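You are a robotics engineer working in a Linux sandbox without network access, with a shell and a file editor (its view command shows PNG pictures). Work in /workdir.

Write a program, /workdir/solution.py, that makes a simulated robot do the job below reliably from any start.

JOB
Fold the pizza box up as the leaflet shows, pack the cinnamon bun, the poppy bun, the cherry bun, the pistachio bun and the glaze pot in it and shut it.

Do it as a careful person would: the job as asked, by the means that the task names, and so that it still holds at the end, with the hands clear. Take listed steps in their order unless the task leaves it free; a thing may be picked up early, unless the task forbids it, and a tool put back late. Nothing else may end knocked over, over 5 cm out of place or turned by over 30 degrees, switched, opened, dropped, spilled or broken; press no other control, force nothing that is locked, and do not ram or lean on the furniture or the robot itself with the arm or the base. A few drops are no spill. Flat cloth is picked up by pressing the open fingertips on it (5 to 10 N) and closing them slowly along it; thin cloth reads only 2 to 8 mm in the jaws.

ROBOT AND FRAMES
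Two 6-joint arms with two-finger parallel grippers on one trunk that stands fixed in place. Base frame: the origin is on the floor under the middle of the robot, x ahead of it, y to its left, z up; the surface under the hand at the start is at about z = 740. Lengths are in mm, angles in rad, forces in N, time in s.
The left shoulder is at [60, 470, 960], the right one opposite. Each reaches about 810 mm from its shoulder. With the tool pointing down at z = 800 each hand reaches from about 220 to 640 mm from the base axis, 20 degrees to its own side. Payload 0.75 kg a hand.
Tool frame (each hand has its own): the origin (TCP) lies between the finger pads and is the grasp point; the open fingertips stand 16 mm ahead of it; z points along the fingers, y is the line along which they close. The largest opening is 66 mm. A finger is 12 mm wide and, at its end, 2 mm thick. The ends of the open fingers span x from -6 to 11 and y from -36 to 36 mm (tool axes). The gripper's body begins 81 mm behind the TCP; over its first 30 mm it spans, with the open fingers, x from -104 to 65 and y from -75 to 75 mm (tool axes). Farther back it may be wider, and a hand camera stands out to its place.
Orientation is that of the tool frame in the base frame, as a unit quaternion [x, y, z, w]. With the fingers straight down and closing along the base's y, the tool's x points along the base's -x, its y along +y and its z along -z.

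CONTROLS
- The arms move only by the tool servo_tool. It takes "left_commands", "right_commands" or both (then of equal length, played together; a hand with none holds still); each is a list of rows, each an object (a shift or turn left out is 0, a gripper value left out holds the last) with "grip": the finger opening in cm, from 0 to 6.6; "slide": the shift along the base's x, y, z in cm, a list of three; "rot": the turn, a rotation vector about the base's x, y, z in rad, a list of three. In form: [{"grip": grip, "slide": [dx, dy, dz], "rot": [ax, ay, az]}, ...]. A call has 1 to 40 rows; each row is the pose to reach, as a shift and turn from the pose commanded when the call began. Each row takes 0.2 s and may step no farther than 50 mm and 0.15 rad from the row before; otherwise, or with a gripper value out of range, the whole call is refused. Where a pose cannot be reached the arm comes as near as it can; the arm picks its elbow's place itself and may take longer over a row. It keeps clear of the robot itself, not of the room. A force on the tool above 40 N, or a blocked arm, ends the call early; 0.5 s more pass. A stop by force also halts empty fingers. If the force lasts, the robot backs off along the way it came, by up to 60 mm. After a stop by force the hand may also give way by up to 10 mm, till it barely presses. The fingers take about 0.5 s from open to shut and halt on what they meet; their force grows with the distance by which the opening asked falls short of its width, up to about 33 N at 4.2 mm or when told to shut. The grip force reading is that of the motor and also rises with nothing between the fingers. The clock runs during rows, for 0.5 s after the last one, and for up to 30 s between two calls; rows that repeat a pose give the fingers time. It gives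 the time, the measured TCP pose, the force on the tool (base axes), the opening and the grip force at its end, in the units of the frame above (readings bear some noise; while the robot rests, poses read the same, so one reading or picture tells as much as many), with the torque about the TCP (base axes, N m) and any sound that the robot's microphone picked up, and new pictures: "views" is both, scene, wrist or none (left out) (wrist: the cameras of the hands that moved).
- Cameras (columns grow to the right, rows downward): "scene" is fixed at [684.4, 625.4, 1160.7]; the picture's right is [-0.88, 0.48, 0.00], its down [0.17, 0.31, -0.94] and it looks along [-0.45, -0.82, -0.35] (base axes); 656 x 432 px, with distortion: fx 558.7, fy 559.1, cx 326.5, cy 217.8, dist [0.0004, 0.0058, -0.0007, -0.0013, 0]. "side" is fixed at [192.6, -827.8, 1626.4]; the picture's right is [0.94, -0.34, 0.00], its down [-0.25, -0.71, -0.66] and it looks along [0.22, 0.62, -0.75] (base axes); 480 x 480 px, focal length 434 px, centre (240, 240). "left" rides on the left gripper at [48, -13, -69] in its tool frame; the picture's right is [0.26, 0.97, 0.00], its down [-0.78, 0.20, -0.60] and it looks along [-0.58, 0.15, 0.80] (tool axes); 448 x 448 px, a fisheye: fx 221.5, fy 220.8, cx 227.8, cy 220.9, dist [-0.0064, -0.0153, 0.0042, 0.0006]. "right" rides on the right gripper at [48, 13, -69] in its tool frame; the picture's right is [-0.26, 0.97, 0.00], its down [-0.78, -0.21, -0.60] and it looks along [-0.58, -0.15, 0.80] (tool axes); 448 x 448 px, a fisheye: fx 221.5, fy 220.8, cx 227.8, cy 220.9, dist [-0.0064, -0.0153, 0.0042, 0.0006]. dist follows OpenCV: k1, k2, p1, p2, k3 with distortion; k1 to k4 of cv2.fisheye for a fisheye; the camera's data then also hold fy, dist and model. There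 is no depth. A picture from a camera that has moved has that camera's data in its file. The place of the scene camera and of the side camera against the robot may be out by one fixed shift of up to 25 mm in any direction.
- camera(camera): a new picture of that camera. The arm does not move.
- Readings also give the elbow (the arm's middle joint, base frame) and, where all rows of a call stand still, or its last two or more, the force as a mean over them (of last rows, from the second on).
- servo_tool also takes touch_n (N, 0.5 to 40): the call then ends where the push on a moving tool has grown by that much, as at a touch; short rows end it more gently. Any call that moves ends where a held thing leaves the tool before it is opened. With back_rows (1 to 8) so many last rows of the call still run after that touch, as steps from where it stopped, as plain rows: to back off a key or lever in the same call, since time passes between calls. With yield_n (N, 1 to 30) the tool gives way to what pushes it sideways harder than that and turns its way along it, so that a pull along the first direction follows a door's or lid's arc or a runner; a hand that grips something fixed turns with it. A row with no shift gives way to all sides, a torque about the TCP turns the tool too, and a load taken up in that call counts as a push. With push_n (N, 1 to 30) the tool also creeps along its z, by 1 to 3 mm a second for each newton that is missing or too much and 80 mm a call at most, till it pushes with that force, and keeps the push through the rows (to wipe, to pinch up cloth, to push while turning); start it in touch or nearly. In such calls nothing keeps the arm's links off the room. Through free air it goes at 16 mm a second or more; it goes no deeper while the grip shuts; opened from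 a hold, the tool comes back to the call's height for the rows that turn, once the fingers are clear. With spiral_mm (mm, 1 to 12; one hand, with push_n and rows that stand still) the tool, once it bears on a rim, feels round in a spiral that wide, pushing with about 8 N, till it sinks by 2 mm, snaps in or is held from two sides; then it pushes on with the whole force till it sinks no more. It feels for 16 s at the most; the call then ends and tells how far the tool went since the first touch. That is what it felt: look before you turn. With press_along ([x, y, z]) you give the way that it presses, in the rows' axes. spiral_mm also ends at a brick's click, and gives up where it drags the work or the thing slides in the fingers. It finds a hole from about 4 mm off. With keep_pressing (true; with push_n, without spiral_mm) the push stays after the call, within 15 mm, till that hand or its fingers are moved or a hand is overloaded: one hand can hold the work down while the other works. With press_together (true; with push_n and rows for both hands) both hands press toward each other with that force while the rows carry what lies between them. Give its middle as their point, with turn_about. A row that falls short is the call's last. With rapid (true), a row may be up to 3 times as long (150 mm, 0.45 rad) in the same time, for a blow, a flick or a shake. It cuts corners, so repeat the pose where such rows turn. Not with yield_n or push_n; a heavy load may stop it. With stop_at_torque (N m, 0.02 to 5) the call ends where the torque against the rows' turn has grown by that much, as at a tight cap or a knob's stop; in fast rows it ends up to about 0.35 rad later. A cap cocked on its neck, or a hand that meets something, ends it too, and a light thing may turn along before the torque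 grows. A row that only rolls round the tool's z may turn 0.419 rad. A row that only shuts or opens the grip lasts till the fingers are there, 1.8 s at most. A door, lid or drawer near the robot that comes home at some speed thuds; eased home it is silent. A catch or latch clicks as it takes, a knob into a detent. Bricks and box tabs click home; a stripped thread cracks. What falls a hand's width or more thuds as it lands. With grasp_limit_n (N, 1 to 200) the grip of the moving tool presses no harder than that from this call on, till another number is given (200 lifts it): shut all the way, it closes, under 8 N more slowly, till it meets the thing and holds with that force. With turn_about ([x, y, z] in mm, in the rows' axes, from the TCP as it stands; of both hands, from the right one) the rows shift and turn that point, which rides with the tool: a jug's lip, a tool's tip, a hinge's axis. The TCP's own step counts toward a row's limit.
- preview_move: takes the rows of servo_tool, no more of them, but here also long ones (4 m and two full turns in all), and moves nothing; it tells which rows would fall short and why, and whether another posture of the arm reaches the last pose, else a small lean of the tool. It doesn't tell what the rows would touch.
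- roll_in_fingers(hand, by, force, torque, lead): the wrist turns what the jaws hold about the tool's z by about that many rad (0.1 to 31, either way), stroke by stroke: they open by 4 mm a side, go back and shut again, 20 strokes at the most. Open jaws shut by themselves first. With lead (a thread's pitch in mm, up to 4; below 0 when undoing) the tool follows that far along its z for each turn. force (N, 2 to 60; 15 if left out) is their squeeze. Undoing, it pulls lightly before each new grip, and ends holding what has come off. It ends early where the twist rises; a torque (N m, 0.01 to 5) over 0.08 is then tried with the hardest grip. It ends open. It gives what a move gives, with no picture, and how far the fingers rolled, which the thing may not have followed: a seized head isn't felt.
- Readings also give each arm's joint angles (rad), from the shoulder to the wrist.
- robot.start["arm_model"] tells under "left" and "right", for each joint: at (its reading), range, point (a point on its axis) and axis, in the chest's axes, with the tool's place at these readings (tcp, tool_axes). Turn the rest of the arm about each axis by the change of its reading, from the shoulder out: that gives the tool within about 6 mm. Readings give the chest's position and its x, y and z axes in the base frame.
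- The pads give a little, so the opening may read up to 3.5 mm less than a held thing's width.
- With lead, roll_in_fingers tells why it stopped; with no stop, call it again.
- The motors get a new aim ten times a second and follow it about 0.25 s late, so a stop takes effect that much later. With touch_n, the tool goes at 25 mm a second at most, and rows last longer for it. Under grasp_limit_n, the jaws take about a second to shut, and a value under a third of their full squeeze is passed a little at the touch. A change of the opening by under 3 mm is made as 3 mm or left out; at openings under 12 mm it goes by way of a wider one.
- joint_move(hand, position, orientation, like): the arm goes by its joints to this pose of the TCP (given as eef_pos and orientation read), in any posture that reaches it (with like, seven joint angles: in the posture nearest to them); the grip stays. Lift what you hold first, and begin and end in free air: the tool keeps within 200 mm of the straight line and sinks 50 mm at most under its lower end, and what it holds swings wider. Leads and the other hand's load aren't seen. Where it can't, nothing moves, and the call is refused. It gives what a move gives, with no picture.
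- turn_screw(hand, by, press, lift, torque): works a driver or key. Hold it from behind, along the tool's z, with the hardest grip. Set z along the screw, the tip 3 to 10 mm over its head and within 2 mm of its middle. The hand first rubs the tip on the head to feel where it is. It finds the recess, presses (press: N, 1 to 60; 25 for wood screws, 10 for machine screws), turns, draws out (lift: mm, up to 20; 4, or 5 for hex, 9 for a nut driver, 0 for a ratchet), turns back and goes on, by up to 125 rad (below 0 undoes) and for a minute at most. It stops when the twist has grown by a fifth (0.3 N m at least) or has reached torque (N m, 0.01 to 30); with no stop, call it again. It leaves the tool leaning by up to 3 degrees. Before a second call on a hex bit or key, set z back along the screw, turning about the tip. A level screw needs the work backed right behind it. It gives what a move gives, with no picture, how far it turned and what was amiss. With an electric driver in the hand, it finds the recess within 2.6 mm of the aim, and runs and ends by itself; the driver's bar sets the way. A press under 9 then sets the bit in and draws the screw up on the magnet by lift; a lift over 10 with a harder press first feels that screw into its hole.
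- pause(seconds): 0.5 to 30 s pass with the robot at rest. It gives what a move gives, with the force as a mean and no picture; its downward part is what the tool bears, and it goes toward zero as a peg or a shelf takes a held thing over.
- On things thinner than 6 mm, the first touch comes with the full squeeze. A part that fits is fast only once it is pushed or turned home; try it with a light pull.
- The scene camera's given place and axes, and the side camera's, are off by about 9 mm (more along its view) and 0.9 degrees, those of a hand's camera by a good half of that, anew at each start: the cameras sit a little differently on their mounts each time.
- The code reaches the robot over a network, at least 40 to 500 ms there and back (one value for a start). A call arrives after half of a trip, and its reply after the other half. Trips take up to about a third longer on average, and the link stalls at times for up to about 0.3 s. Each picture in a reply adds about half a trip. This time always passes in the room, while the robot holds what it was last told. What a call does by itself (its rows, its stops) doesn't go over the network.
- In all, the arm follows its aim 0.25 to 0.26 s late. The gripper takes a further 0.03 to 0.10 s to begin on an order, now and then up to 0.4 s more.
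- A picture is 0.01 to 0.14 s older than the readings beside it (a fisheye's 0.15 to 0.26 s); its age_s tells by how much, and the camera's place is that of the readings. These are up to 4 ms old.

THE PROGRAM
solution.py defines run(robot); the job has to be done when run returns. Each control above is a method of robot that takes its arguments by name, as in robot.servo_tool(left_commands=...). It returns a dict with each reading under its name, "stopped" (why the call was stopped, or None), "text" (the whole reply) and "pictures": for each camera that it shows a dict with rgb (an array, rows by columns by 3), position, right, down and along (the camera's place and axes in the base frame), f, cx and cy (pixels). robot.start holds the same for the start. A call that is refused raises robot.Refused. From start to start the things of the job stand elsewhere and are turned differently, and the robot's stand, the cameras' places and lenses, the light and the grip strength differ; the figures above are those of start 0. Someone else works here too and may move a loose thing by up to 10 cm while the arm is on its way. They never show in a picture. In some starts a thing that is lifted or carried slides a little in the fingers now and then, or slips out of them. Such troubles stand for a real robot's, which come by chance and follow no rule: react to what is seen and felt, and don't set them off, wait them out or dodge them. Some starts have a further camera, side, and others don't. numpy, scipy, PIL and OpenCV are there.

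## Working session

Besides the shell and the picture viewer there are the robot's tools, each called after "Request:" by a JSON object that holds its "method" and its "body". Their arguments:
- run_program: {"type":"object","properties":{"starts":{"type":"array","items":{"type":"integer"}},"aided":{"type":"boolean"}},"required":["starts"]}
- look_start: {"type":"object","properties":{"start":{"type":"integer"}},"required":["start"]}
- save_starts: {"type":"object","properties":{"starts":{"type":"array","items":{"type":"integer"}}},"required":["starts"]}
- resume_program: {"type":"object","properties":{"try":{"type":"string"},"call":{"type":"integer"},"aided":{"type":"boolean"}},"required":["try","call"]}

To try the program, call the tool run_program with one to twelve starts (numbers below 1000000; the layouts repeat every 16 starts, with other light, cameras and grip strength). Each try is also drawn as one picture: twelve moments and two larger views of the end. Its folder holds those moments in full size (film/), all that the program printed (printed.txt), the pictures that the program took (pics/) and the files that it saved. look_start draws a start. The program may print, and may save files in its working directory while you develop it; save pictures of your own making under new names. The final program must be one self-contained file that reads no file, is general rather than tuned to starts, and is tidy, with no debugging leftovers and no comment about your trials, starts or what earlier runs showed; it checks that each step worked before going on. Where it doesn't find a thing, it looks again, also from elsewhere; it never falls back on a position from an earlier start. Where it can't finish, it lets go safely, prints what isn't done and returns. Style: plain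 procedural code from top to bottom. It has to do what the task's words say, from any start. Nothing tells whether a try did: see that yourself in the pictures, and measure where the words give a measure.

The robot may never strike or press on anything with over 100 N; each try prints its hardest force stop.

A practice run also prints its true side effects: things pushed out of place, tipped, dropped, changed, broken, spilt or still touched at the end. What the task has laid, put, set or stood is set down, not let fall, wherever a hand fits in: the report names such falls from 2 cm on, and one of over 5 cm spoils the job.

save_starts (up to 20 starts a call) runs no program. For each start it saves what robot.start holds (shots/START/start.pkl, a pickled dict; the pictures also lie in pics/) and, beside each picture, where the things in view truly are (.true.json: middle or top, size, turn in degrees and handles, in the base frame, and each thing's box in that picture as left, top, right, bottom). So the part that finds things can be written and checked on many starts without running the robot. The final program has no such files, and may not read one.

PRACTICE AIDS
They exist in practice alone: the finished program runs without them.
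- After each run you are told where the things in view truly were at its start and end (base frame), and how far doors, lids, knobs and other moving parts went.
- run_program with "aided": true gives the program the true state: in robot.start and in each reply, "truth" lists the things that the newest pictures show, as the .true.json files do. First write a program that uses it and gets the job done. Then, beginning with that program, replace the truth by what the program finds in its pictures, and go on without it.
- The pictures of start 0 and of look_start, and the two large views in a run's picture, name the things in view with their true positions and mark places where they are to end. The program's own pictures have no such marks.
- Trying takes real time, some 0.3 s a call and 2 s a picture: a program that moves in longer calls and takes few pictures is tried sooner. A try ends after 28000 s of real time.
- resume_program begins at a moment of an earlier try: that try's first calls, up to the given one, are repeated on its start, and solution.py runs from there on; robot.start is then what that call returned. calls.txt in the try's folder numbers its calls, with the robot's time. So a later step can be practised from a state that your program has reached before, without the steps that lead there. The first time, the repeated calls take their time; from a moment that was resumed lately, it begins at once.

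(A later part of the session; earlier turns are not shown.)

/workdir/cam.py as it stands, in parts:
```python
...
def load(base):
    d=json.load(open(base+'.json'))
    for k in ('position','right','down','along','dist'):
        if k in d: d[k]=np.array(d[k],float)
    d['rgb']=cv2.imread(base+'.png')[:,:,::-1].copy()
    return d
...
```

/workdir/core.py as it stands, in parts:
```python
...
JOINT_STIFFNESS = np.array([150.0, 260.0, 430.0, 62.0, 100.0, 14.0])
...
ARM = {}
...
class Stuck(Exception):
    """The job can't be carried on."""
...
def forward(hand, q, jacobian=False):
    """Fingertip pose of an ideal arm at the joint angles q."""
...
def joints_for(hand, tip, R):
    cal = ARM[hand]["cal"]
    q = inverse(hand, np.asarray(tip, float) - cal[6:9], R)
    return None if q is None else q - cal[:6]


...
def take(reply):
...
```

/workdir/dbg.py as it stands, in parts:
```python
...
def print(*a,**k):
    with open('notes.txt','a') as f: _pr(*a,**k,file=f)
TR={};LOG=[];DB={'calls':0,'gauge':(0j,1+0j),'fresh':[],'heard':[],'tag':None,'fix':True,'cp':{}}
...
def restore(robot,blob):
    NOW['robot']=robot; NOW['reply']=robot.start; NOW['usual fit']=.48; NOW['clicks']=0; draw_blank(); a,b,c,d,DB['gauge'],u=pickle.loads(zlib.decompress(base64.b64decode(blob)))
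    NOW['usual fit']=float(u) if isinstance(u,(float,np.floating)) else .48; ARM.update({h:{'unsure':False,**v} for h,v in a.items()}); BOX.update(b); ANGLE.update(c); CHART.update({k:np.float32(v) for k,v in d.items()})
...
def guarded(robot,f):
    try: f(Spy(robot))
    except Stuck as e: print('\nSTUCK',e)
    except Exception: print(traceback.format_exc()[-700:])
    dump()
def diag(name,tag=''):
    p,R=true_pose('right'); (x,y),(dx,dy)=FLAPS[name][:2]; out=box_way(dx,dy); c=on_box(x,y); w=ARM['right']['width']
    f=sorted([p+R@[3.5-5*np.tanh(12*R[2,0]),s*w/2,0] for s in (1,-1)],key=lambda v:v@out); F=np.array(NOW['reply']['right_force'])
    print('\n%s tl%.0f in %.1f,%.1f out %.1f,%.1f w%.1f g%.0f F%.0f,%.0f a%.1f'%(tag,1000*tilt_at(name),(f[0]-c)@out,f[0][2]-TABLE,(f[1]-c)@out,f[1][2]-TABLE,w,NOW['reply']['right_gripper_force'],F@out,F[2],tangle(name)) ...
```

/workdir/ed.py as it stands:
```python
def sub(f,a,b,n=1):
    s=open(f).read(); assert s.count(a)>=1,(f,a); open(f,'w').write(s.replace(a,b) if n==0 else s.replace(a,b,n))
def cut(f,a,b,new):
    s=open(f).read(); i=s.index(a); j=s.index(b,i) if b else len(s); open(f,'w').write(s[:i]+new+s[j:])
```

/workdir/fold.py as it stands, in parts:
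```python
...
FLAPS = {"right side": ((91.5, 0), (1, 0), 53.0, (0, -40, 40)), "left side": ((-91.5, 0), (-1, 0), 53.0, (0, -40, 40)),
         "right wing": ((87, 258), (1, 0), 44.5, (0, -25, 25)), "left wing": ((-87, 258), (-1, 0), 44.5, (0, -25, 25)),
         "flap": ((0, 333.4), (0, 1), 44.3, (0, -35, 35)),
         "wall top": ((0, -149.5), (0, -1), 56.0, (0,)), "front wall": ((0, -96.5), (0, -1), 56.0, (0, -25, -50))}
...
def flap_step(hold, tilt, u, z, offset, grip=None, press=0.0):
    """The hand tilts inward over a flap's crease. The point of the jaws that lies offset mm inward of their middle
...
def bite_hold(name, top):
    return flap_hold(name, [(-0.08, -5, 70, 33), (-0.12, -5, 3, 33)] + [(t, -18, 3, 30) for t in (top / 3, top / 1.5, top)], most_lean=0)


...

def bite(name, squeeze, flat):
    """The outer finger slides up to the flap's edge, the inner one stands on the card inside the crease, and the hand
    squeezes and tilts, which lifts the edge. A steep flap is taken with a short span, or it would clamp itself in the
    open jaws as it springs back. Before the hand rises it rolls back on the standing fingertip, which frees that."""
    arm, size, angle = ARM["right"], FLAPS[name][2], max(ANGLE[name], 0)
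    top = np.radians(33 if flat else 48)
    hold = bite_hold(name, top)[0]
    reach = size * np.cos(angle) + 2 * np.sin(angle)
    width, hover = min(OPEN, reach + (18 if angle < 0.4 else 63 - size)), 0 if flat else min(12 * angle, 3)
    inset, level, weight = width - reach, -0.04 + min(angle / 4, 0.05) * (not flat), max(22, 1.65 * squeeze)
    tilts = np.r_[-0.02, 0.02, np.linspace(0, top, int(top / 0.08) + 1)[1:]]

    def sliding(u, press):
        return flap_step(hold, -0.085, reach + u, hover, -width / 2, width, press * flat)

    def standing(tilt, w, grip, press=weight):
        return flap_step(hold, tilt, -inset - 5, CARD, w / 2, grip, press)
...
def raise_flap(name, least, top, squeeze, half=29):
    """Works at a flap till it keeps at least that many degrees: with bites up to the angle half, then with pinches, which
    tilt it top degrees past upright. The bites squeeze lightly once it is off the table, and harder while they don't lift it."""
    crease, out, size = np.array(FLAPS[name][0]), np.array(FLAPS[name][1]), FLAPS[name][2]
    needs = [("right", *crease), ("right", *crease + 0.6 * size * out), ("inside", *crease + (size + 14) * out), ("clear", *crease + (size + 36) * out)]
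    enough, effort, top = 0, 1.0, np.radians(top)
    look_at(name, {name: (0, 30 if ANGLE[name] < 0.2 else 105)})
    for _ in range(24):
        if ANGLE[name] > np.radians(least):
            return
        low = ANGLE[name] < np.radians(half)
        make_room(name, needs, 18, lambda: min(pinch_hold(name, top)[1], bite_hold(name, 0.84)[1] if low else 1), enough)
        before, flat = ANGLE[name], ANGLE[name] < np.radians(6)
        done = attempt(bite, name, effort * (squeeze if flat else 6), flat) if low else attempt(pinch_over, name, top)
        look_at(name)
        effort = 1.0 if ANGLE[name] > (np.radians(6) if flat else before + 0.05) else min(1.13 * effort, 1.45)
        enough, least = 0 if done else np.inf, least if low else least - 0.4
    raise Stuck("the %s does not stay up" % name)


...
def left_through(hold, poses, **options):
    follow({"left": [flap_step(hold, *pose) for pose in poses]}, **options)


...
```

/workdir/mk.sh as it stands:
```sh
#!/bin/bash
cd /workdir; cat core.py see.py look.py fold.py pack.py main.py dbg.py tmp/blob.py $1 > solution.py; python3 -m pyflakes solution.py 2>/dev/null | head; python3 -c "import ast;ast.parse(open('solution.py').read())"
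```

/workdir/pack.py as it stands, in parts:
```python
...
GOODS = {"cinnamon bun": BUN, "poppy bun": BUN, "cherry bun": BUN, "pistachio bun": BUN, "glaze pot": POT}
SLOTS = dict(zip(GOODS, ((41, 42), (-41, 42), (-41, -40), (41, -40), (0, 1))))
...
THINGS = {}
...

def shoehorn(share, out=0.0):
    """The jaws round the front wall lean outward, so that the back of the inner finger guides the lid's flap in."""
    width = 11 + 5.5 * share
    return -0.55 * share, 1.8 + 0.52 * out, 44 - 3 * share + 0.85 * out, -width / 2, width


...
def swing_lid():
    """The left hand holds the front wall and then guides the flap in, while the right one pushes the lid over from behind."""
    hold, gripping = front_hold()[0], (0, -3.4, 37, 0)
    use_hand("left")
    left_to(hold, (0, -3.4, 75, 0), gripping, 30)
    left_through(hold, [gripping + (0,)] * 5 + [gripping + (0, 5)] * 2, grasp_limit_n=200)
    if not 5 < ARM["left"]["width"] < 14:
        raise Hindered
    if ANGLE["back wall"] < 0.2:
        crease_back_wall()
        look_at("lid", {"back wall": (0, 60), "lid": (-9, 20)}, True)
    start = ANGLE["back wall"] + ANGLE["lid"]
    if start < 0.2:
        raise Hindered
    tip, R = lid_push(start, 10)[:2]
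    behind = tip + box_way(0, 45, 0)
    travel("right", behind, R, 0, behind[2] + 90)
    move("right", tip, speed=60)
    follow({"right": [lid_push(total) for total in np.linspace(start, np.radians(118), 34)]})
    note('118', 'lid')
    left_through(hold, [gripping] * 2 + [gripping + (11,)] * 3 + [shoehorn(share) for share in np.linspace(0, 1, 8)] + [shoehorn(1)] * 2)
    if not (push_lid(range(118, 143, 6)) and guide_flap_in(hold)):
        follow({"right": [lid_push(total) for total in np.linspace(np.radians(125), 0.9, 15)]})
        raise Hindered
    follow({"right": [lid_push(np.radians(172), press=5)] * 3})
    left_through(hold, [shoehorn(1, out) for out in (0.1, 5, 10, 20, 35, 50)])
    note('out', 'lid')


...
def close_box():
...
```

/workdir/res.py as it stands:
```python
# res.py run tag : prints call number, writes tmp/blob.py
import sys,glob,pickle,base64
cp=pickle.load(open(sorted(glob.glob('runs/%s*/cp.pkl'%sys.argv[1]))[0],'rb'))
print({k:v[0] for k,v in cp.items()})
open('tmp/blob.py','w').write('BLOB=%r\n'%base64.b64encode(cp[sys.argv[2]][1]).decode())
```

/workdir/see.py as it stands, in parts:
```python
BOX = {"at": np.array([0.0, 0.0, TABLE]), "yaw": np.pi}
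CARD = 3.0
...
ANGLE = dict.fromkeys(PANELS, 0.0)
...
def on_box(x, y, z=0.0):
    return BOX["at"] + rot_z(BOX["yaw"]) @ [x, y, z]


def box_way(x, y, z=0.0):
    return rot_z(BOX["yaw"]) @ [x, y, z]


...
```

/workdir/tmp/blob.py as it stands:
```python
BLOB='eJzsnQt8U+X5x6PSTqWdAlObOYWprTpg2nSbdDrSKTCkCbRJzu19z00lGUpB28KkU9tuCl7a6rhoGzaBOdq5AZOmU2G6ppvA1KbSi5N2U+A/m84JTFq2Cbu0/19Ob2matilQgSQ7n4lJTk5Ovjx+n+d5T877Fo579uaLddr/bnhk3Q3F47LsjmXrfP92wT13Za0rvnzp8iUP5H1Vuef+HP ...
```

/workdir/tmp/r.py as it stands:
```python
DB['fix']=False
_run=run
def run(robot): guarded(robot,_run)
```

```bash
cd /workdir && python3 res.py 109_start3007 close_box && cat > tmp/k.py <<'E'
exec(open('/workdir/off.py').read())
import pickle,zlib
cp=pickle.load(open('runs/109_start3007/cp.pkl','rb'))
a,b,c,d,g,u=pickle.loads(zlib.decompress(cp['raise_lid_flaps'][1])); ARM.update(a); BOX.update(b); ANGLE.update(c)
print(np.round(np.degrees(ARM['right']['cal'][:6]),1),ARM['right']['cal'][6:9])
for name,at in (('right wing',(438,-96)),('left wing',(438,-96)),('flap',(374,-152)),('right side',(443,-215)),('left side',(443,-215)),('wall top',(372,-264))):
    BOX.update(at=np.r_[at,740.],yaw=np.pi)
    hold=bite_hold(name,.58)[0]; s=flap_step(hold,-.085,FLAPS[name][2]+4,0,-31,62)
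    q=joints_for('right',*s[:2]); J=forward('right',q,True); K=np.linalg.inv(J@np.diag(1/JOINT_STIFFNESS/1000)@J.T)
    inw=-box_way(*FLAPS[name][1]); F=K@inw
    print(name,hold[1:],'per mm inward: Fin %.2f Fdown %.2f; Kzz %.1f'%(F@inw,-F[2],K[2,2]))
E
python3 tmp/k.py
cat > tmp/e.py <<'E'
DB['fix']=False
_note=note
def note(tag,what=None):
    _note(tag,what)
    if what=='lid':
        t=TR.get('pizza box front wall') or TR['pizza box']; print('B%s'%[round(v) for v in t['centre']][1:],end=' ')
def go(robot):
    restore(robot,BLOB); take(robot.start)
    for n in GOODS: THINGS[n]=on_box(*SLOTS[n],CARD)
    close_box()
def run(robot): guarded(robot,go)
E
./mk.sh tmp/e.py
```

```text
{'raise_sides': 56, 'turn_ears_in': 223, 'roll_front': 325, 'roll': 443, 'raise_lid_flaps': 644, 'pack': 982, 'close_box': 1193, 'end': 1246}
[-0.2  0.   0.3  1.5 -2.7 -1.9] [-0.8 -1.1  1.9]
Traceback (most recent call last):
  File "/workdir/tmp/k.py", line 8, in <module>
    hold=bite_hold(name,.58)[0]; s=flap_step(hold,-.085,FLAPS[name][2]+4,0,-31,62)
         ^^^^^^^^^
NameError: name 'bite_hold' is not defined
```

```bash
cd /workdir && sed -i "s|^exec(open('/workdir/off.py').read())|exec(open('/workdir/keep/sol104.py').read())|" tmp/k.py && python3 tmp/k.py
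```

```text
[-0.2  0.   0.3  1.5 -2.7 -1.9] [-0.79412961 -1.11647887  1.92295267]
right wing (1, 0, -25) per mm inward: Fin 1.49 Fdown 1.38; Kzz 4.1
left wing (-1, 0.17, 0) per mm inward: Fin 1.42 Fdown -0.71; Kzz 1.3
flap (-1, 0, 0) per mm inward: Fin 1.11 Fdown -0.03; Kzz 3.4
right side (1, 0, 0) per mm inward: Fin 1.25 Fdown 0.93; Kzz 2.8
left side (-1, 0, -40) per mm inward: Fin 1.43 Fdown -0.69; Kzz 1.1
wall top (1, 0, 0) per mm inward: Fin 1.05 Fdown -0.60; Kzz 1.4
```

Request:
{"method": "resume_program", "body": {"try": "109_start3007", "call": 1193, "aided": true}}

```text
start 3007: the program ran to its end; ended at 2857 s after 55 calls; force stops 6, the hardest at 40 N; side effects: none; picture: runs/110_start3007/film.png
truly, at the start (base frame, mm): pizza box middle [439.0, -218.0, 741.0], turned 167.0 degrees; cinnamon bun middle [348.0, 98.0, 762.0]; pizza box inside top [438.0, -220.0, 743.0], turned 167.0 degrees; poppy bun middle [345.0, 188.0, 762.0]; cherry bun middle [439.0, 102.0, 762.0]; pistachio bun middle [435.0, 191.0, 762.0]; glaze pot middle [528.0, 106.0, 764.0], turned -88.0 degrees; pizza box right side middle [324.0, -191.0, 741.0], turned to 0.0 degrees (shut 90.0, open 0.0); pizza box front wall middle [467.0, -99.0, 741.0], turned to -0.0 degrees (shut 90.0, open 0.0); pizza box back wall middle [410.0, -338.0, 741.0], turned to -0.0 degrees (shut 90.0, open 0.0); dark serving board middle [436.0, 147.0, 745.0], turned -88.0 degrees; pizza box right front ear middle [352.0, -72.0, 741.0], turned to -0.0 degrees (shut 90.0, open 0.0); pizza box right back ear middle [295.0, -310.0, 741.0], turned to 0.0 degrees (shut 90.0, open 0.0); pizza box wall top middle [474.0, -69.0, 741.0], turned to -0.0 degrees (shut 90.0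, open 0.0); pizza box left side middle [554.0, -246.0, 741.0], turned to 0.0 degrees (shut 90.0, open 0.0); pizza box inner wall middle [481.0, -41.0, 741.0], turned to 0.0 degrees (shut 90.0, open 0.0)
truly, at the end (base frame, mm): pizza box middle [337.0, -53.0, 741.0], turned 179.0 degrees; cinnamon bun middle [295.0, -92.0, 755.0]; pizza box inside top [337.0, -55.0, 743.0], turned 179.0 degrees; poppy bun middle [379.0, -95.0, 755.0]; cherry bun middle [377.0, -7.0, 755.0]; pistachio bun middle [294.0, -5.0, 755.0]; glaze pot middle [340.0, -58.0, 757.0], turned -59.0 degrees; pizza box lid middle [336.0, -57.0, 791.0], turned to 91.6 degrees (shut 90.0, open 0.0); pizza box right lid wing middle [249.0, -54.0, 770.0], turned to 88.0 degrees (shut 90.0, open 0.0); pizza box right side middle [245.0, -52.0, 768.0], turned to 89.5 degrees (shut 90.0, open 0.0); pizza box right back ear middle [273.0, -145.0, 768.0], turned to 90.0 degrees (shut 90.0, open 0.0); pizza box wall top middle [337.0, 41.0, 795.0], turned to 80.1 degrees (shut 90.0, open 0.0); pizza box right front ear middle [275.0, 41.0, 768.0], turned to 89.6 degrees (shut 90.0, open 0.0); pizza box back wall middle [336.0, -149.0, 768.0], turned to 90.4 degrees (shut 90.0, open 0.0); pizza box inner wall middle [337.0, 37.0, 770.0], turned to 99.0 degrees (shut 90.0, open 0.0); pizza box lid flap middle [337.0, 34.0, 766.0], turned to 88.7 degrees (shut 90.0, open 0.0)
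truly, parts that move: pizza box right side turns from 90 (shut) to 0 (open) degrees: 0 at the start, 0 to 140.6 on the way, 89.5 at the end; pizza box front wall turns from 90 (shut) to 0 (open) degrees: -0 at the start, -0.1 to 91.3 on the way, 89.6 at the end; pizza box back wall turns from 90 (shut) to 0 (open) degrees: -0 at the start, -0.7 to 90.4 on the way, 90.4 at the end; pizza box right front ear turns from 90 (shut) to 0 (open) degrees: -0 at the start, -9.4 to 144 on the way, 89.6 at the end; pizza box right back ear turns from 90 (shut) to 0 (open) degrees: 0 at the start, -9.7 to 145.3 on the way, 90 at the end; pizza box wall top turns from 90 (shut) to 0 (open) degrees: -0 at the start, -0.1 to 96.5 on the way, 80.1 at the end; pizza box left side turns from 90 (shut) to 0 (open) degrees: 0 at the start, 0 to 141.2 on the way, 89.5 at the end; pizza box inner wall turns from 90 (shut) to 0 (open) degrees: 0 at the start, -3.6 to 109.1 on the way, 99 at the end
```

```bash
cd /workdir; tr -d '\n' < runs/110_start3007/notes.txt | cut -c1-900
```

```text
| f89/1 e-0.2,0.8,-0.0 lift:0/10/84/86/83 B[37, 768] |bw 19(0) l 2(-2) f103/2 e0.8,-3.4,0.3 118:0/28/84/86/83 B[37, 768] L2 L3 L2 L2 L2 L3:0/62/89/87/87 B[43, 768] L3 L3:0/81/106/88/88 B[43, 768] out:0/82/95/88/88 B[43, 768] press:0/92/89/88/88 B[43, 768] off:0/92/89/88/88 B[44, 768] sight [ 6.  4.  5.  8. -9.] |l 94(92) f122/1 e0.2,6.0,-0.0 
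```

```bash
cd /workdir && python3 - <<'E'
from ed import *
sub('fold.py','def bite(name, squeeze, flat):','def bite(name, squeeze, flat, relief):')
sub('fold.py','0 if flat else min(12 * angle, 3)','relief if flat else min(12 * angle, 3)')
sub('fold.py','''and harder while they don't lift it."""''','''and harder while they don't lift it.
    After a stop they slide in higher, since a finger that bears on the table can wedge itself there."""''')
sub('fold.py','enough, effort, top = 0, 1.0, np.radians(top)','enough, effort, relief, top = 0, 1.0, 0.0, np.radians(top)')
sub('fold.py','effort * (squeeze if flat else 6), flat) if low','effort * (squeeze if flat else 6), flat, relief) if low')
sub('fold.py','''        enough, least = 0 if done''','''        relief = max(relief - 0.5, 0) if done else min(relief + 1.5, 4)
        enough, least = 0 if done''')
E
cat > tmp/e0.py <<'E'
DB['fix']=False
_note=note
def note(tag,what=None):
    _note(tag,what)
    if what=='lid':
        t=TR.get('pizza box front wall') or TR['pizza box']; print('B%s'%[round(v) for v in t['centre']][1:],end=' ')
def goods_in_sight(): raise Stuck('end')
def go(robot):
    restore(robot,BLOB); take(robot.start)
    ARM['left']['cal'][8]+=DZ
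    for n in GOODS: THINGS[n]=on_box(*SLOTS[n],CARD)
    close_box()
def run(robot): guarded(robot,go)
E
(echo "DZ=3"; cat tmp/e0.py) > tmp/e.py; ./mk.sh tmp/e.py
```

```text
(no output)
```

Request:
{"method": "resume_program", "body": {"try": "109_start3007", "call": 1193, "aided": true}}

```text
start 3007: the program ran to its end; ended at 2836 s after 42 calls; force stops 0; side effects: none; picture: runs/111_start3007/film.png
truly, at the start (base frame, mm): pizza box middle [439.0, -218.0, 741.0], turned 167.0 degrees; cinnamon bun middle [348.0, 98.0, 762.0]; pizza box inside top [438.0, -220.0, 743.0], turned 167.0 degrees; poppy bun middle [345.0, 188.0, 762.0]; cherry bun middle [439.0, 102.0, 762.0]; pistachio bun middle [435.0, 191.0, 762.0]; glaze pot middle [528.0, 106.0, 764.0], turned -88.0 degrees; pizza box right side middle [324.0, -191.0, 741.0], turned to 0.0 degrees (shut 90.0, open 0.0); pizza box front wall middle [467.0, -99.0, 741.0], turned to -0.0 degrees (shut 90.0, open 0.0); pizza box back wall middle [410.0, -338.0, 741.0], turned to -0.0 degrees (shut 90.0, open 0.0); dark serving board middle [436.0, 147.0, 745.0], turned -88.0 degrees; pizza box right front ear middle [352.0, -72.0, 741.0], turned to -0.0 degrees (shut 90.0, open 0.0); pizza box right back ear middle [295.0, -310.0, 741.0], turned to 0.0 degrees (shut 90.0, open 0.0); pizza box wall top middle [474.0, -69.0, 741.0], turned to -0.0 degrees (shut 90.0, open 0.0); pizza box left side middle [554.0, -246.0, 741.0], turned to 0.0 degrees (shut 90.0, open 0.0); pizza box inner wall middle [481.0, -41.0, 741.0], turned to 0.0 degrees (shut 90.0, open 0.0)
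truly, at the end (base frame, mm): pizza box middle [336.0, -49.0, 741.0], turned -180.0 degrees; cinnamon bun middle [296.0, -90.0, 755.0]; pizza box inside top [336.0, -50.0, 743.0], turned -180.0 degrees; poppy bun middle [380.0, -91.0, 755.0]; cherry bun middle [376.0, -7.0, 755.0]; glaze pot middle [340.0, -54.0, 757.0], turned -58.0 degrees; pizza box wall top middle [336.0, 45.0, 795.0], turned to 80.4 degrees (shut 90.0, open 0.0); pizza box front wall middle [336.0, 48.0, 768.0], turned to 89.5 degrees (shut 90.0, open 0.0); pizza box inner wall middle [336.0, 41.0, 770.0], turned to 98.7 degrees (shut 90.0, open 0.0); pizza box lid flap middle [336.0, 38.0, 766.0], turned to 88.7 degrees (shut 90.0, open 0.0); pizza box lid middle [336.0, -53.0, 791.0], turned to 91.6 degrees (shut 90.0, open 0.0); dark serving board middle [436.0, 147.0, 745.0], turned -88.0 degrees; pizza box right lid wing middle [249.0, -51.0, 770.0], turned to 88.0 degrees (shut 90.0, open 0.0); pizza box left lid wing middle [424.0, -50.0, 770.0], turned to 88.0 degrees (shut 90.0, open 0.0); pizza box right side middle [245.0, -49.0, 768.0], turned to 89.5 degrees (shut 90.0, open 0.0); pizza box left side middle [428.0, -48.0, 768.0], turned to 89.5 degrees (shut 90.0, open 0.0)
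truly, parts that move: pizza box right side turns from 90 (shut) to 0 (open) degrees: 0 at the start, 0 to 89.5 on the way, 89.5 at the end; pizza box front wall turns from 90 (shut) to 0 (open) degrees: -0 at the start, -0 to 89.7 on the way, 89.5 at the end; pizza box back wall turns from 90 (shut) to 0 (open) degrees: -0 at the start, -0 to 90.5 on the way, 90.4 at the end; pizza box right front ear turns from 90 (shut) to 0 (open) degrees: -0 at the start, -0 to 89.6 on the way, 89.6 at the end; pizza box right back ear turns from 90 (shut) to 0 (open) degrees: 0 at the start, 0 to 90.1 on the way, 90.1 at the end; pizza box wall top turns from 90 (shut) to 0 (open) degrees: -0 at the start, -0 to 80.4 on the way, 80.4 at the end; pizza box left side turns from 90 (shut) to 0 (open) degrees: 0 at the start, 0 to 89.5 on the way, 89.5 at the end; pizza box inner wall turns from 90 (shut) to 0 (open) degrees: 0 at the start, 0 to 100 on the way, 98.7 at the end
```

```bash
cd /workdir; tr -d '\n' < runs/111_start3007/notes.txt | cut -c1-900; python3 - <<'E'
from ed import *
sub('pack.py','''    return -0.55 * share, 1.8 + 0.52 * out, 44 - 3 * share + 0.85 * out, -width / 2, width''','''    return -0.55 * share, 1.8 + 0.52 * out, 44 - 3 * share + 0.85 * out + up, -width / 2, width''')
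sub('pack.py','def shoehorn(share, out=0.0):','def shoehorn(share, out=0.0, up=0.0):')
sub('pack.py','''    left_through(hold, [shoehorn(1, out) for out in (0.1, 5, 10, 20, 35, 50)])''','''    left_through(hold, [shoehorn(1, out, up) for out, up in ((0, 1), (0, 4), (2, 6), (6, 6), (12, 6), (20, 5), (35, 3), (50, 0))])''')
E
(echo "DZ=3"; cat tmp/e0.py) > tmp/e.py; ./mk.sh tmp/e.py
```

```text
| f94/2 e-0.0,1.5,-0.2 lift:0/10/84/86/82 B[38, 768] |bw 20(0) l 1(-2) f105/2 e0.4,-3.1,0.2 118:90/28/84/86/83 B[38, 768] L2 L2 L3 L2 L1 L4:90/61/85/87/87 B[44, 768] L3 L2:90/81/105/88/88 B[46, 768] out:90/83/95/88/88 B[47, 768] press:90/92/89/88/88 B[47, 768] off:90/92/89/88/88 B[48, 768] STUCK end
```

Request:
{"method": "resume_program", "body": {"try": "109_start3007", "call": 1193, "aided": true}}

```text
start 3007: the program ran to its end; ended at 2836 s after 42 calls; force stops 0; side effects: none; picture: runs/112_start3007/film.png
truly, at the start (base frame, mm): pizza box middle [439.0, -218.0, 741.0], turned 167.0 degrees; cinnamon bun middle [348.0, 98.0, 762.0]; pizza box inside top [438.0, -220.0, 743.0], turned 167.0 degrees; poppy bun middle [345.0, 188.0, 762.0]; cherry bun middle [439.0, 102.0, 762.0]; pistachio bun middle [435.0, 191.0, 762.0]; glaze pot middle [528.0, 106.0, 764.0], turned -88.0 degrees; pizza box right side middle [324.0, -191.0, 741.0], turned to 0.0 degrees (shut 90.0, open 0.0); pizza box front wall middle [467.0, -99.0, 741.0], turned to -0.0 degrees (shut 90.0, open 0.0); pizza box back wall middle [410.0, -338.0, 741.0], turned to -0.0 degrees (shut 90.0, open 0.0); dark serving board middle [436.0, 147.0, 745.0], turned -88.0 degrees; pizza box right front ear middle [352.0, -72.0, 741.0], turned to -0.0 degrees (shut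 90.0, open 0.0); pizza box right back ear middle [295.0, -310.0, 741.0], turned to 0.0 degrees (shut 90.0, open 0.0); pizza box wall top middle [474.0, -69.0, 741.0], turned to -0.0 degrees (shut 90.0, open 0.0); pizza box left side middle [554.0, -246.0, 741.0], turned to 0.0 degrees (shut 90.0, open 0.0); pizza box inner wall middle [481.0, -41.0, 741.0], turned to 0.0 degrees (shut 90.0, open 0.0)
truly, at the end (base frame, mm): pizza box middle [336.0, -50.0, 741.0], turned -179.0 degrees; cinnamon bun middle [296.0, -89.0, 755.0]; pizza box inside top [336.0, -51.0, 743.0], turned -179.0 degrees; poppy bun middle [380.0, -89.0, 755.0]; cherry bun middle [376.0, -1.0, 755.0]; glaze pot middle [340.0, -54.0, 757.0], turned -58.0 degrees; pizza box wall top middle [335.0, 44.0, 795.0], turned to 80.3 degrees (shut 90.0, open 0.0); pizza box front wall middle [335.0, 47.0, 768.0], turned to 89.5 degrees (shut 90.0, open 0.0); pizza box inner wall middle [335.0, 40.0, 770.0], turned to 98.8 degrees (shut 90.0, open 0.0); pizza box lid flap middle [335.0, 37.0, 766.0], turned to 88.7 degrees (shut 90.0, open 0.0); pizza box lid middle [336.0, -54.0, 791.0], turned to 91.6 degrees (shut 90.0, open 0.0); dark serving board middle [436.0, 147.0, 745.0], turned -88.0 degrees; pizza box left lid wing middle [424.0, -51.0, 770.0], turned to 88.0 degrees (shut 90.0, open 0.0); pizza box left side middle [428.0, -49.0, 768.0], turned to 89.5 degrees (shut 90.0, open 0.0); pizza box right lid wing middle [249.0, -52.0, 770.0], turned to 88.0 degrees (shut 90.0, open 0.0); pizza box right side middle [244.0, -51.0, 768.0], turned to 89.5 degrees (shut 90.0, open 0.0)
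truly, parts that move: pizza box right side turns from 90 (shut) to 0 (open) degrees: 0 at the start, 0 to 89.5 on the way, 89.5 at the end; pizza box front wall turns from 90 (shut) to 0 (open) degrees: -0 at the start, -0 to 89.6 on the way, 89.5 at the end; pizza box back wall turns from 90 (shut) to 0 (open) degrees: -0 at the start, -0 to 90.5 on the way, 90.4 at the end; pizza box right front ear turns from 90 (shut) to 0 (open) degrees: -0 at the start, -0 to 89.6 on the way, 89.6 at the end; pizza box right back ear turns from 90 (shut) to 0 (open) degrees: 0 at the start, 0 to 90.1 on the way, 90.1 at the end; pizza box wall top turns from 90 (shut) to 0 (open) degrees: -0 at the start, -0 to 80.5 on the way, 80.3 at the end; pizza box left side turns from 90 (shut) to 0 (open) degrees: 0 at the start, 0 to 89.5 on the way, 89.5 at the end; pizza box inner wall turns from 90 (shut) to 0 (open) degrees: 0 at the start, 0 to 99.9 on the way, 98.8 at the end
```

```bash
cd /workdir && : > tmp/blob.py && ./mk.sh tmp/r.py && python3 mock.py 078_start103 0.15 3 | tail -1 && python3 fin.py && python3 -m pyflakes solution.py; mkdir -p keep/113 && cp core.py see.py look.py fold.py pack.py main.py solution.py keep/113/ && wc -l solution.py && grep -c "note(" solution.py; diff keep/sol104.py solution.py | grep '^>' | cut -c1-160
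```

```text
END layout 7 calls 522 t 854 cpu 6 box [ 432. -240.  740.] 180
unused top: ['run']
1660 lines; longest 161
1660 solution.py
0
> def bite(name, squeeze, flat, relief):
>     width, hover = min(OPEN, reach + (18 if angle < 0.4 else 63 - size)), relief if flat else min(12 * angle, 3)
>     tilt it top degrees past upright. The bites squeeze lightly once it is off the table, and harder while they don't lift it.
>     After a stop they slide in higher, since a finger that bears on the table can wedge itself there."""
>     enough, effort, relief, top = 0, 1.0, 0.0, np.radians(top)
>         done = attempt(bite, name, effort * (squeeze if flat else 6), flat, relief) if low else attempt(pinch_over, name, top)
>         relief = max(relief - 0.5, 0) if done else min(relief + 1.5, 4)
>     for least in (81, 80.5, 80, 78, 75, 72):  # an ear that stands farther out bars the wall that rises under it
>         if ANGLE[name] > np.radians(least):
>     stand, (grip, limit, held) = THINGS.pop(name), (33, 200, 34) if GOODS[name] == BUN else (0, 8, 42)  # a bun yields to under 1 N
>     follow({hand: [step(tip, R, grip)] * 9}, grasp_limit_n=limit)
>     if abs(ARM[hand]["width"] - held) > 7:
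>         if "held thing left" in NOW["reply"]["text"] or abs(ARM[hand]["width"] - held) > 7:
> def shoehorn(share, out=0.0, up=0.0):
>     return -0.55 * share, 1.8 + 0.52 * out, 44 - 3 * share + 0.85 * out + up, -width / 2, width
>     left_through(hold, [shoehorn(1, out, up) for out, up in ((0, 1), (0, 4), (2, 6), (6, 6), (12, 6), (20, 5), (35, 3), (50, 0))])
python3.13: No module named pyflakes
```

```bash
cd /workdir && ./mk.sh tmp/r.py && python3 mock.py 078_start103 0.15 3 | tail -3 | cut -c1-100,600-1200; python3 mock.py 078_start103 | tail -1; python3 fin.py; cmp solution.py keep/113/solution.py && echo same
```

```text
|2 rs0 STOP@ ['travel', 'come_down'] SHORT ['stopped in row 1'] STOP@ ['draw_back', 'attempt'] SHORTP@ ['pinch_over', 'attempt'] SHORT ['stopped in row 1'] STOP@ ['travel', 'attempt'] SHORT ['stopped in row 1'] |2 rs36 [room 42,0.12] STOP@ ['pinch_over', 'attempt'] SHORT ['stopped in row 1'] STOP@ ['travel', 'attempt'] SHORT ['stopped in row 1'] |2 rs87 STOP@ ['travel', 'attempt'] SHORT ['stopped in row 1'] |2 ls0 |2 ls18 STOP@ ['bite', 'attempt'] SHORT ['stopped in row 1'] STOP@ ['travel', 'attempt'] SHORT ['stopped in row 1'] STOP@ ['travel', 'attempt'] SHORT ['stopped in row 1'] |2 ls18 [room 38,0.08>44 to 432,-240 y180] STOP@ ['move', 'slide_box'] SHORT ['stopped in row 1'] STOP@ ['draw_b

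END layout 7 calls 522 t 854 cpu 6 box [ 432. -240.  740.] 180
END layout 7 calls 845 t 1617 cpu 24 box [330. -78. 740.] 180
unused top: ['run']
1660 lines; longest 161
same
```

Request:
{"method": "run_program", "body": {"starts": [4002,4015,4001,4003,4004,4005,4007,4009,4011,4012,4013,4014]}}

```text
start 4002: the program ran to its end; ended at 2226 s after 993 calls; force stops 0; side effects: none; picture: runs/113_start4002/film.png
truly, at the start (base frame, mm): pizza box middle [433.0, -201.0, 741.0], turned 170.0 degrees; cinnamon bun middle [394.0, 164.0, 762.0]; pizza box inside top [433.0, -203.0, 743.0], turned 170.0 degrees; poppy bun middle [398.0, 254.0, 762.0]; cherry bun middle [484.0, 160.0, 762.0]; pistachio bun middle [488.0, 249.0, 762.0]; glaze pot middle [574.0, 156.0, 764.0], turned -93.0 degrees; dark serving board middle [486.0, 205.0, 745.0], turned -93.0 degrees; pizza box right front ear middle [338.0, -60.0, 741.0], turned to -0.0 degrees (shut 90.0, open 0.0); pizza box right side middle [317.0, -181.0, 741.0], turned to 0.0 degrees (shut 90.0, open 0.0); pizza box inner wall middle [465.0, -21.0, 741.0], turned to -0.0 degrees (shut 90.0, open 0.0); pizza box front wall middle [454.0, -80.0, 741.0], turned to -0.0 degrees (shut 90.0, open 0.0); pizza box wall top middle [460.0, -50.0, 741.0], turned to -0.0 degrees (shut 90.0, open 0.0); pizza box right back ear middle [296.0, -302.0, 741.0], turned to 0.0 degrees (shut 90.0, open 0.0); pizza box back wall middle [412.0, -323.0, 741.0], turned to -0.0 degrees (shut 90.0, open 0.0); pizza box left front ear middle [571.0, -101.0, 741.0], turned to -0.0 degrees (shut 90.0, open 0.0)
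truly, at the end (base frame, mm): pizza box middle [337.0, 3.0, 741.0], turned -179.0 degrees; cinnamon bun middle [298.0, -45.0, 755.0]; pizza box inside top [337.0, 1.0, 743.0], turned -179.0 degrees; poppy bun middle [381.0, -45.0, 755.0]; cherry bun middle [383.0, 40.0, 755.0]; pistachio bun middle [295.0, 40.0, 755.0]; glaze pot middle [345.0, -4.0, 757.0], turned -62.0 degrees; dark serving board middle [486.0, 205.0, 745.0], turned -93.0 degrees; pizza box wall top middle [335.0, 96.0, 795.0], turned to 80.7 degrees (shut 90.0, open 0.0); pizza box front wall middle [335.0, 99.0, 768.0], turned to 89.5 degrees (shut 90.0, open 0.0); pizza box inner wall middle [335.0, 92.0, 769.0], turned to 98.5 degrees (shut 90.0, open 0.0); pizza box left front ear middle [398.0, 97.0, 768.0], turned to 89.6 degrees (shut 90.0, open 0.0); pizza box lid flap middle [335.0, 89.0, 766.0], turned to 88.7 degrees (shut 90.0, open 0.0); pizza box right front ear middle [273.0, 95.0, 768.0], turned to 89.6 degrees (shut 90.0, open 0.0); pizza box back wall middle [339.0, -94.0, 768.0], turned to 90.4 degrees (shut 90.0, open 0.0); pizza box lid middle [337.0, -2.0, 791.0], turned to 91.6 degrees (shut 90.0, open 0.0)
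truly, parts that move: pizza box right front ear turns from 90 (shut) to 0 (open) degrees: -0 at the start, -10.2 to 143.2 on the way, 89.6 at the end; pizza box right side turns from 90 (shut) to 0 (open) degrees: 0 at the start, 0 to 141 on the way, 89.5 at the end; pizza box inner wall turns from 90 (shut) to 0 (open) degrees: -0 at the start, -1.8 to 109.2 on the way, 98.5 at the end; pizza box front wall turns from 90 (shut) to 0 (open) degrees: -0 at the start, -0.2 to 90.6 on the way, 89.5 at the end; pizza box wall top turns from 90 (shut) to 0 (open) degrees: -0 at the start, -0 to 98.4 on the way, 80.7 at the end; pizza box right back ear turns from 90 (shut) to 0 (open) degrees: 0 at the start, -10.5 to 145.7 on the way, 90 at the end; pizza box back wall turns from 90 (shut) to 0 (open) degrees: -0 at the start, -0.4 to 90.4 on the way, 90.4 at the end; pizza box left front ear turns from 90 (shut) to 0 (open) degrees: -0 at the start, -10.6 to 144.6 on the way, 89.6 at the end

start 4015: the program ran to its end; ended at 2441 s after 995 calls; force stops 2, the hardest at 40 N; side effects: none; picture: runs/113_start4015/film.png
truly, at the start (base frame, mm): pizza box middle [439.0, -218.0, 741.0], turned 167.0 degrees; cinnamon bun middle [348.0, 98.0, 762.0]; pizza box inside top [438.0, -220.0, 743.0], turned 167.0 degrees; poppy bun middle [345.0, 188.0, 762.0]; cherry bun middle [439.0, 102.0, 762.0]; pistachio bun middle [435.0, 191.0, 762.0]; glaze pot middle [528.0, 106.0, 764.0], turned -88.0 degrees; pizza box right side middle [324.0, -191.0, 741.0], turned to 0.0 degrees (shut 90.0, open 0.0); pizza box right front ear middle [352.0, -72.0, 741.0], turned to -0.0 degrees (shut 90.0, open 0.0); pizza box front wall middle [467.0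, -99.0, 741.0], turned to -0.0 degrees (shut 90.0, open 0.0); pizza box right back ear middle [295.0, -310.0, 741.0], turned to 0.0 degrees (shut 90.0, open 0.0); pizza box wall top middle [474.0, -69.0, 741.0], turned to -0.0 degrees (shut 90.0, open 0.0); pizza box back wall middle [410.0, -338.0, 741.0], turned to -0.0 degrees (shut 90.0, open 0.0); dark serving board middle [436.0, 147.0, 745.0], turned -88.0 degrees; pizza box inner wall middle [481.0, -41.0, 741.0], turned to 0.0 degrees (shut 90.0, open 0.0); pizza box left side middle [554.0, -246.0, 741.0], turned to 0.0 degrees (shut 90.0, open 0.0)
truly, at the end (base frame, mm): pizza box middle [332.0, -55.0, 741.0], turned 179.0 degrees; cinnamon bun middle [290.0, -98.0, 755.0]; pizza box inside top [332.0, -57.0, 743.0], turned 179.0 degrees; poppy bun middle [372.0, -99.0, 755.0]; cherry bun middle [372.0, -13.0, 755.0]; pistachio bun middle [289.0, -8.0, 755.0]; glaze pot middle [332.0, -58.0, 757.0], turned -133.0 degrees; dark serving board middle [436.0, 147.0, 745.0], turned -88.0 degrees; pizza box back wall middle [331.0, -152.0, 768.0], turned to 90.4 degrees (shut 90.0, open 0.0); pizza box left back ear middle [394.0, -149.0, 768.0], turned to 90.0 degrees (shut 90.0, open 0.0); pizza box right back ear middle [269.0, -148.0, 768.0], turned to 90.0 degrees (shut 90.0, open 0.0); pizza box wall top middle [333.0, 38.0, 795.0], turned to 80.6 degrees (shut 90.0, open 0.0); pizza box front wall middle [333.0, 41.0, 768.0], turned to 89.5 degrees (shut 90.0, open 0.0); pizza box inner wall middle [333.0, 34.0, 770.0], turned to 98.5 degrees (shut 90.0, open 0.0); pizza box left front ear middle [396.0, 37.0, 768.0], turned to 89.6 degrees (shut 90.0, open 0.0); pizza box right front ear middle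 [271.0, 39.0, 768.0], turned to 89.6 degrees (shut 90.0, open 0.0)
truly, parts that move: pizza box right side turns from 90 (shut) to 0 (open) degrees: 0 at the start, 0 to 141.4 on the way, 89.5 at the end; pizza box right front ear turns from 90 (shut) to 0 (open) degrees: -0 at the start, -11.2 to 142.9 on the way, 89.6 at the end; pizza box front wall turns from 90 (shut) to 0 (open) degrees: -0 at the start, -0.2 to 91.3 on the way, 89.5 at the end; pizza box right back ear turns from 90 (shut) to 0 (open) degrees: 0 at the start, -11.4 to 146.5 on the way, 90 at the end; pizza box wall top turns from 90 (shut) to 0 (open) degrees: -0 at the start, -0 to 96 on the way, 80.6 at the end; pizza box back wall turns from 90 (shut) to 0 (open) degrees: -0 at the start, -0.5 to 90.4 on the way, 90.4 at the end; pizza box inner wall turns from 90 (shut) to 0 (open) degrees: 0 at the start, -3.4 to 108.6 on the way, 98.5 at the end; pizza box left side turns from 90 (shut) to 0 (open) degrees: 0 at the start, 0 to 141.4 on the way, 89.5 at the end

start 4001: the program ran to its end; ended at 1999 s after 955 calls; force stops 0; side effects: none; picture: runs/113_start4001/film.png
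truly, at the start (base frame, mm): pizza box middle [346.0, -193.0, 741.0], turned 179.0 degrees; cinnamon bun middle [338.0, 108.0, 762.0]; pizza box inside top [346.0, -194.0, 743.0], turned 179.0 degrees; poppy bun middle [342.0, 198.0, 762.0]; cherry bun middle [428.0, 104.0, 762.0]; pistachio bun middle [432.0, 194.0, 762.0]; glaze pot middle [518.0, 100.0, 764.0], turned -92.0 degrees; pizza box right front ear middle [231.0, -68.0, 741.0], turned to -0.0 degrees (shut 90.0, open 0.0); dark serving board middle [430.0, 149.0, 745.0], turned -92.0 degrees; pizza box front wall middle [349.0, -69.0, 741.0], turned to -0.0 degrees (shut 90.0, open 0.0); pizza box wall top middle [349.0, -40.0, 741.0], turned to -0.0 degrees (shut 90.0, open 0.0); pizza box inner wall middle [350.0, -10.0, 741.0], turned to 0.0 degrees (shut 90.0, open 0.0); pizza box right side middle [228.0, -190.0, 741.0], turned to 0.0 degrees (shut 90.0, open 0.0); pizza box left front ear middle [467.0, -73.0, 741.0], turned to -0.0 degrees (shut 90.0, open 0.0); pizza box left side middle [464.0, -195.0, 741.0], turned to 0.0 degrees (shut 90.0, open 0.0); pizza box right back ear middle [226.0, -313.0, 741.0], turned to 0.0 degrees (shut 90.0, open 0.0)
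truly, at the end (base frame, mm): pizza box middle [296.0, -47.0, 741.0], turned -178.0 degrees; cinnamon bun middle [256.0, -93.0, 755.0]; pizza box inside top [296.0, -49.0, 743.0], turned -178.0 degrees; poppy bun middle [337.0, -87.0, 755.0]; cherry bun middle [336.0, 0.0, 755.0]; pistachio bun middle [253.0, -1.0, 755.0]; glaze pot middle [294.0, -47.0, 757.0], turned -136.0 degrees; dark serving board middle [430.0, 149.0, 745.0], turned -92.0 degrees; pizza box wall top middle [293.0, 46.0, 795.0], turned to 81.1 degrees (shut 90.0, open 0.0); pizza box back wall middle [299.0, -143.0, 768.0], turned to 90.5 degrees (shut 90.0, open 0.0); pizza box left back ear middle [362.0, -138.0, 768.0], turned to 90.3 degrees (shut 90.0, open 0.0); pizza box left front ear middle [356.0, 48.0, 768.0], turned to 89.6 degrees (shut 90.0, open 0.0); pizza box front wall middle [293.0, 50.0, 768.0], turned to 89.5 degrees (shut 90.0, open 0.0); dark trug handle middle [675.0, 440.0, 748.0], turned -90.0 degrees; pizza box right back ear middle [237.0, -142.0, 768.0], turned to 90.3 degrees (shut 90.0, open 0.0); pizza box inner wall middle [293.0, 43.0, 769.0], turned to 98.0 degrees (shut 90.0, open 0.0)
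truly, parts that move: pizza box right front ear turns from 90 (shut) to 0 (open) degrees: -0 at the start, -8.2 to 143.6 on the way, 89.6 at the end; pizza box front wall turns from 90 (shut) to 0 (open) degrees: -0 at the start, -0.2 to 91.4 on the way, 89.5 at the end; pizza box wall top turns from 90 (shut) to 0 (open) degrees: -0 at the start, -0 to 96.1 on the way, 81.1 at the end; pizza box inner wall turns from 90 (shut) to 0 (open) degrees: 0 at the start, -3.8 to 109 on the way, 98 at the end; pizza box right side turns from 90 (shut) to 0 (open) degrees: 0 at the start, 0 to 140.1 on the way, 89.5 at the end; pizza box left front ear turns from 90 (shut) to 0 (open) degrees: -0 at the start, -10.2 to 142.4 on the way, 89.6 at the end; pizza box left side turns from 90 (shut) to 0 (open) degrees: 0 at the start, 0 to 141 on the way, 89.5 at the end; pizza box right back ear turns from 90 (shut) to 0 (open) degrees: 0 at the start, -8.5 to 145.7 on the way, 90.3 at the end

start 4003: the program ran to its end; ended at 2380 s after 1035 calls; force stops 1, the hardest at 40 N; side effects: none; picture: runs/113_start4003/film.png
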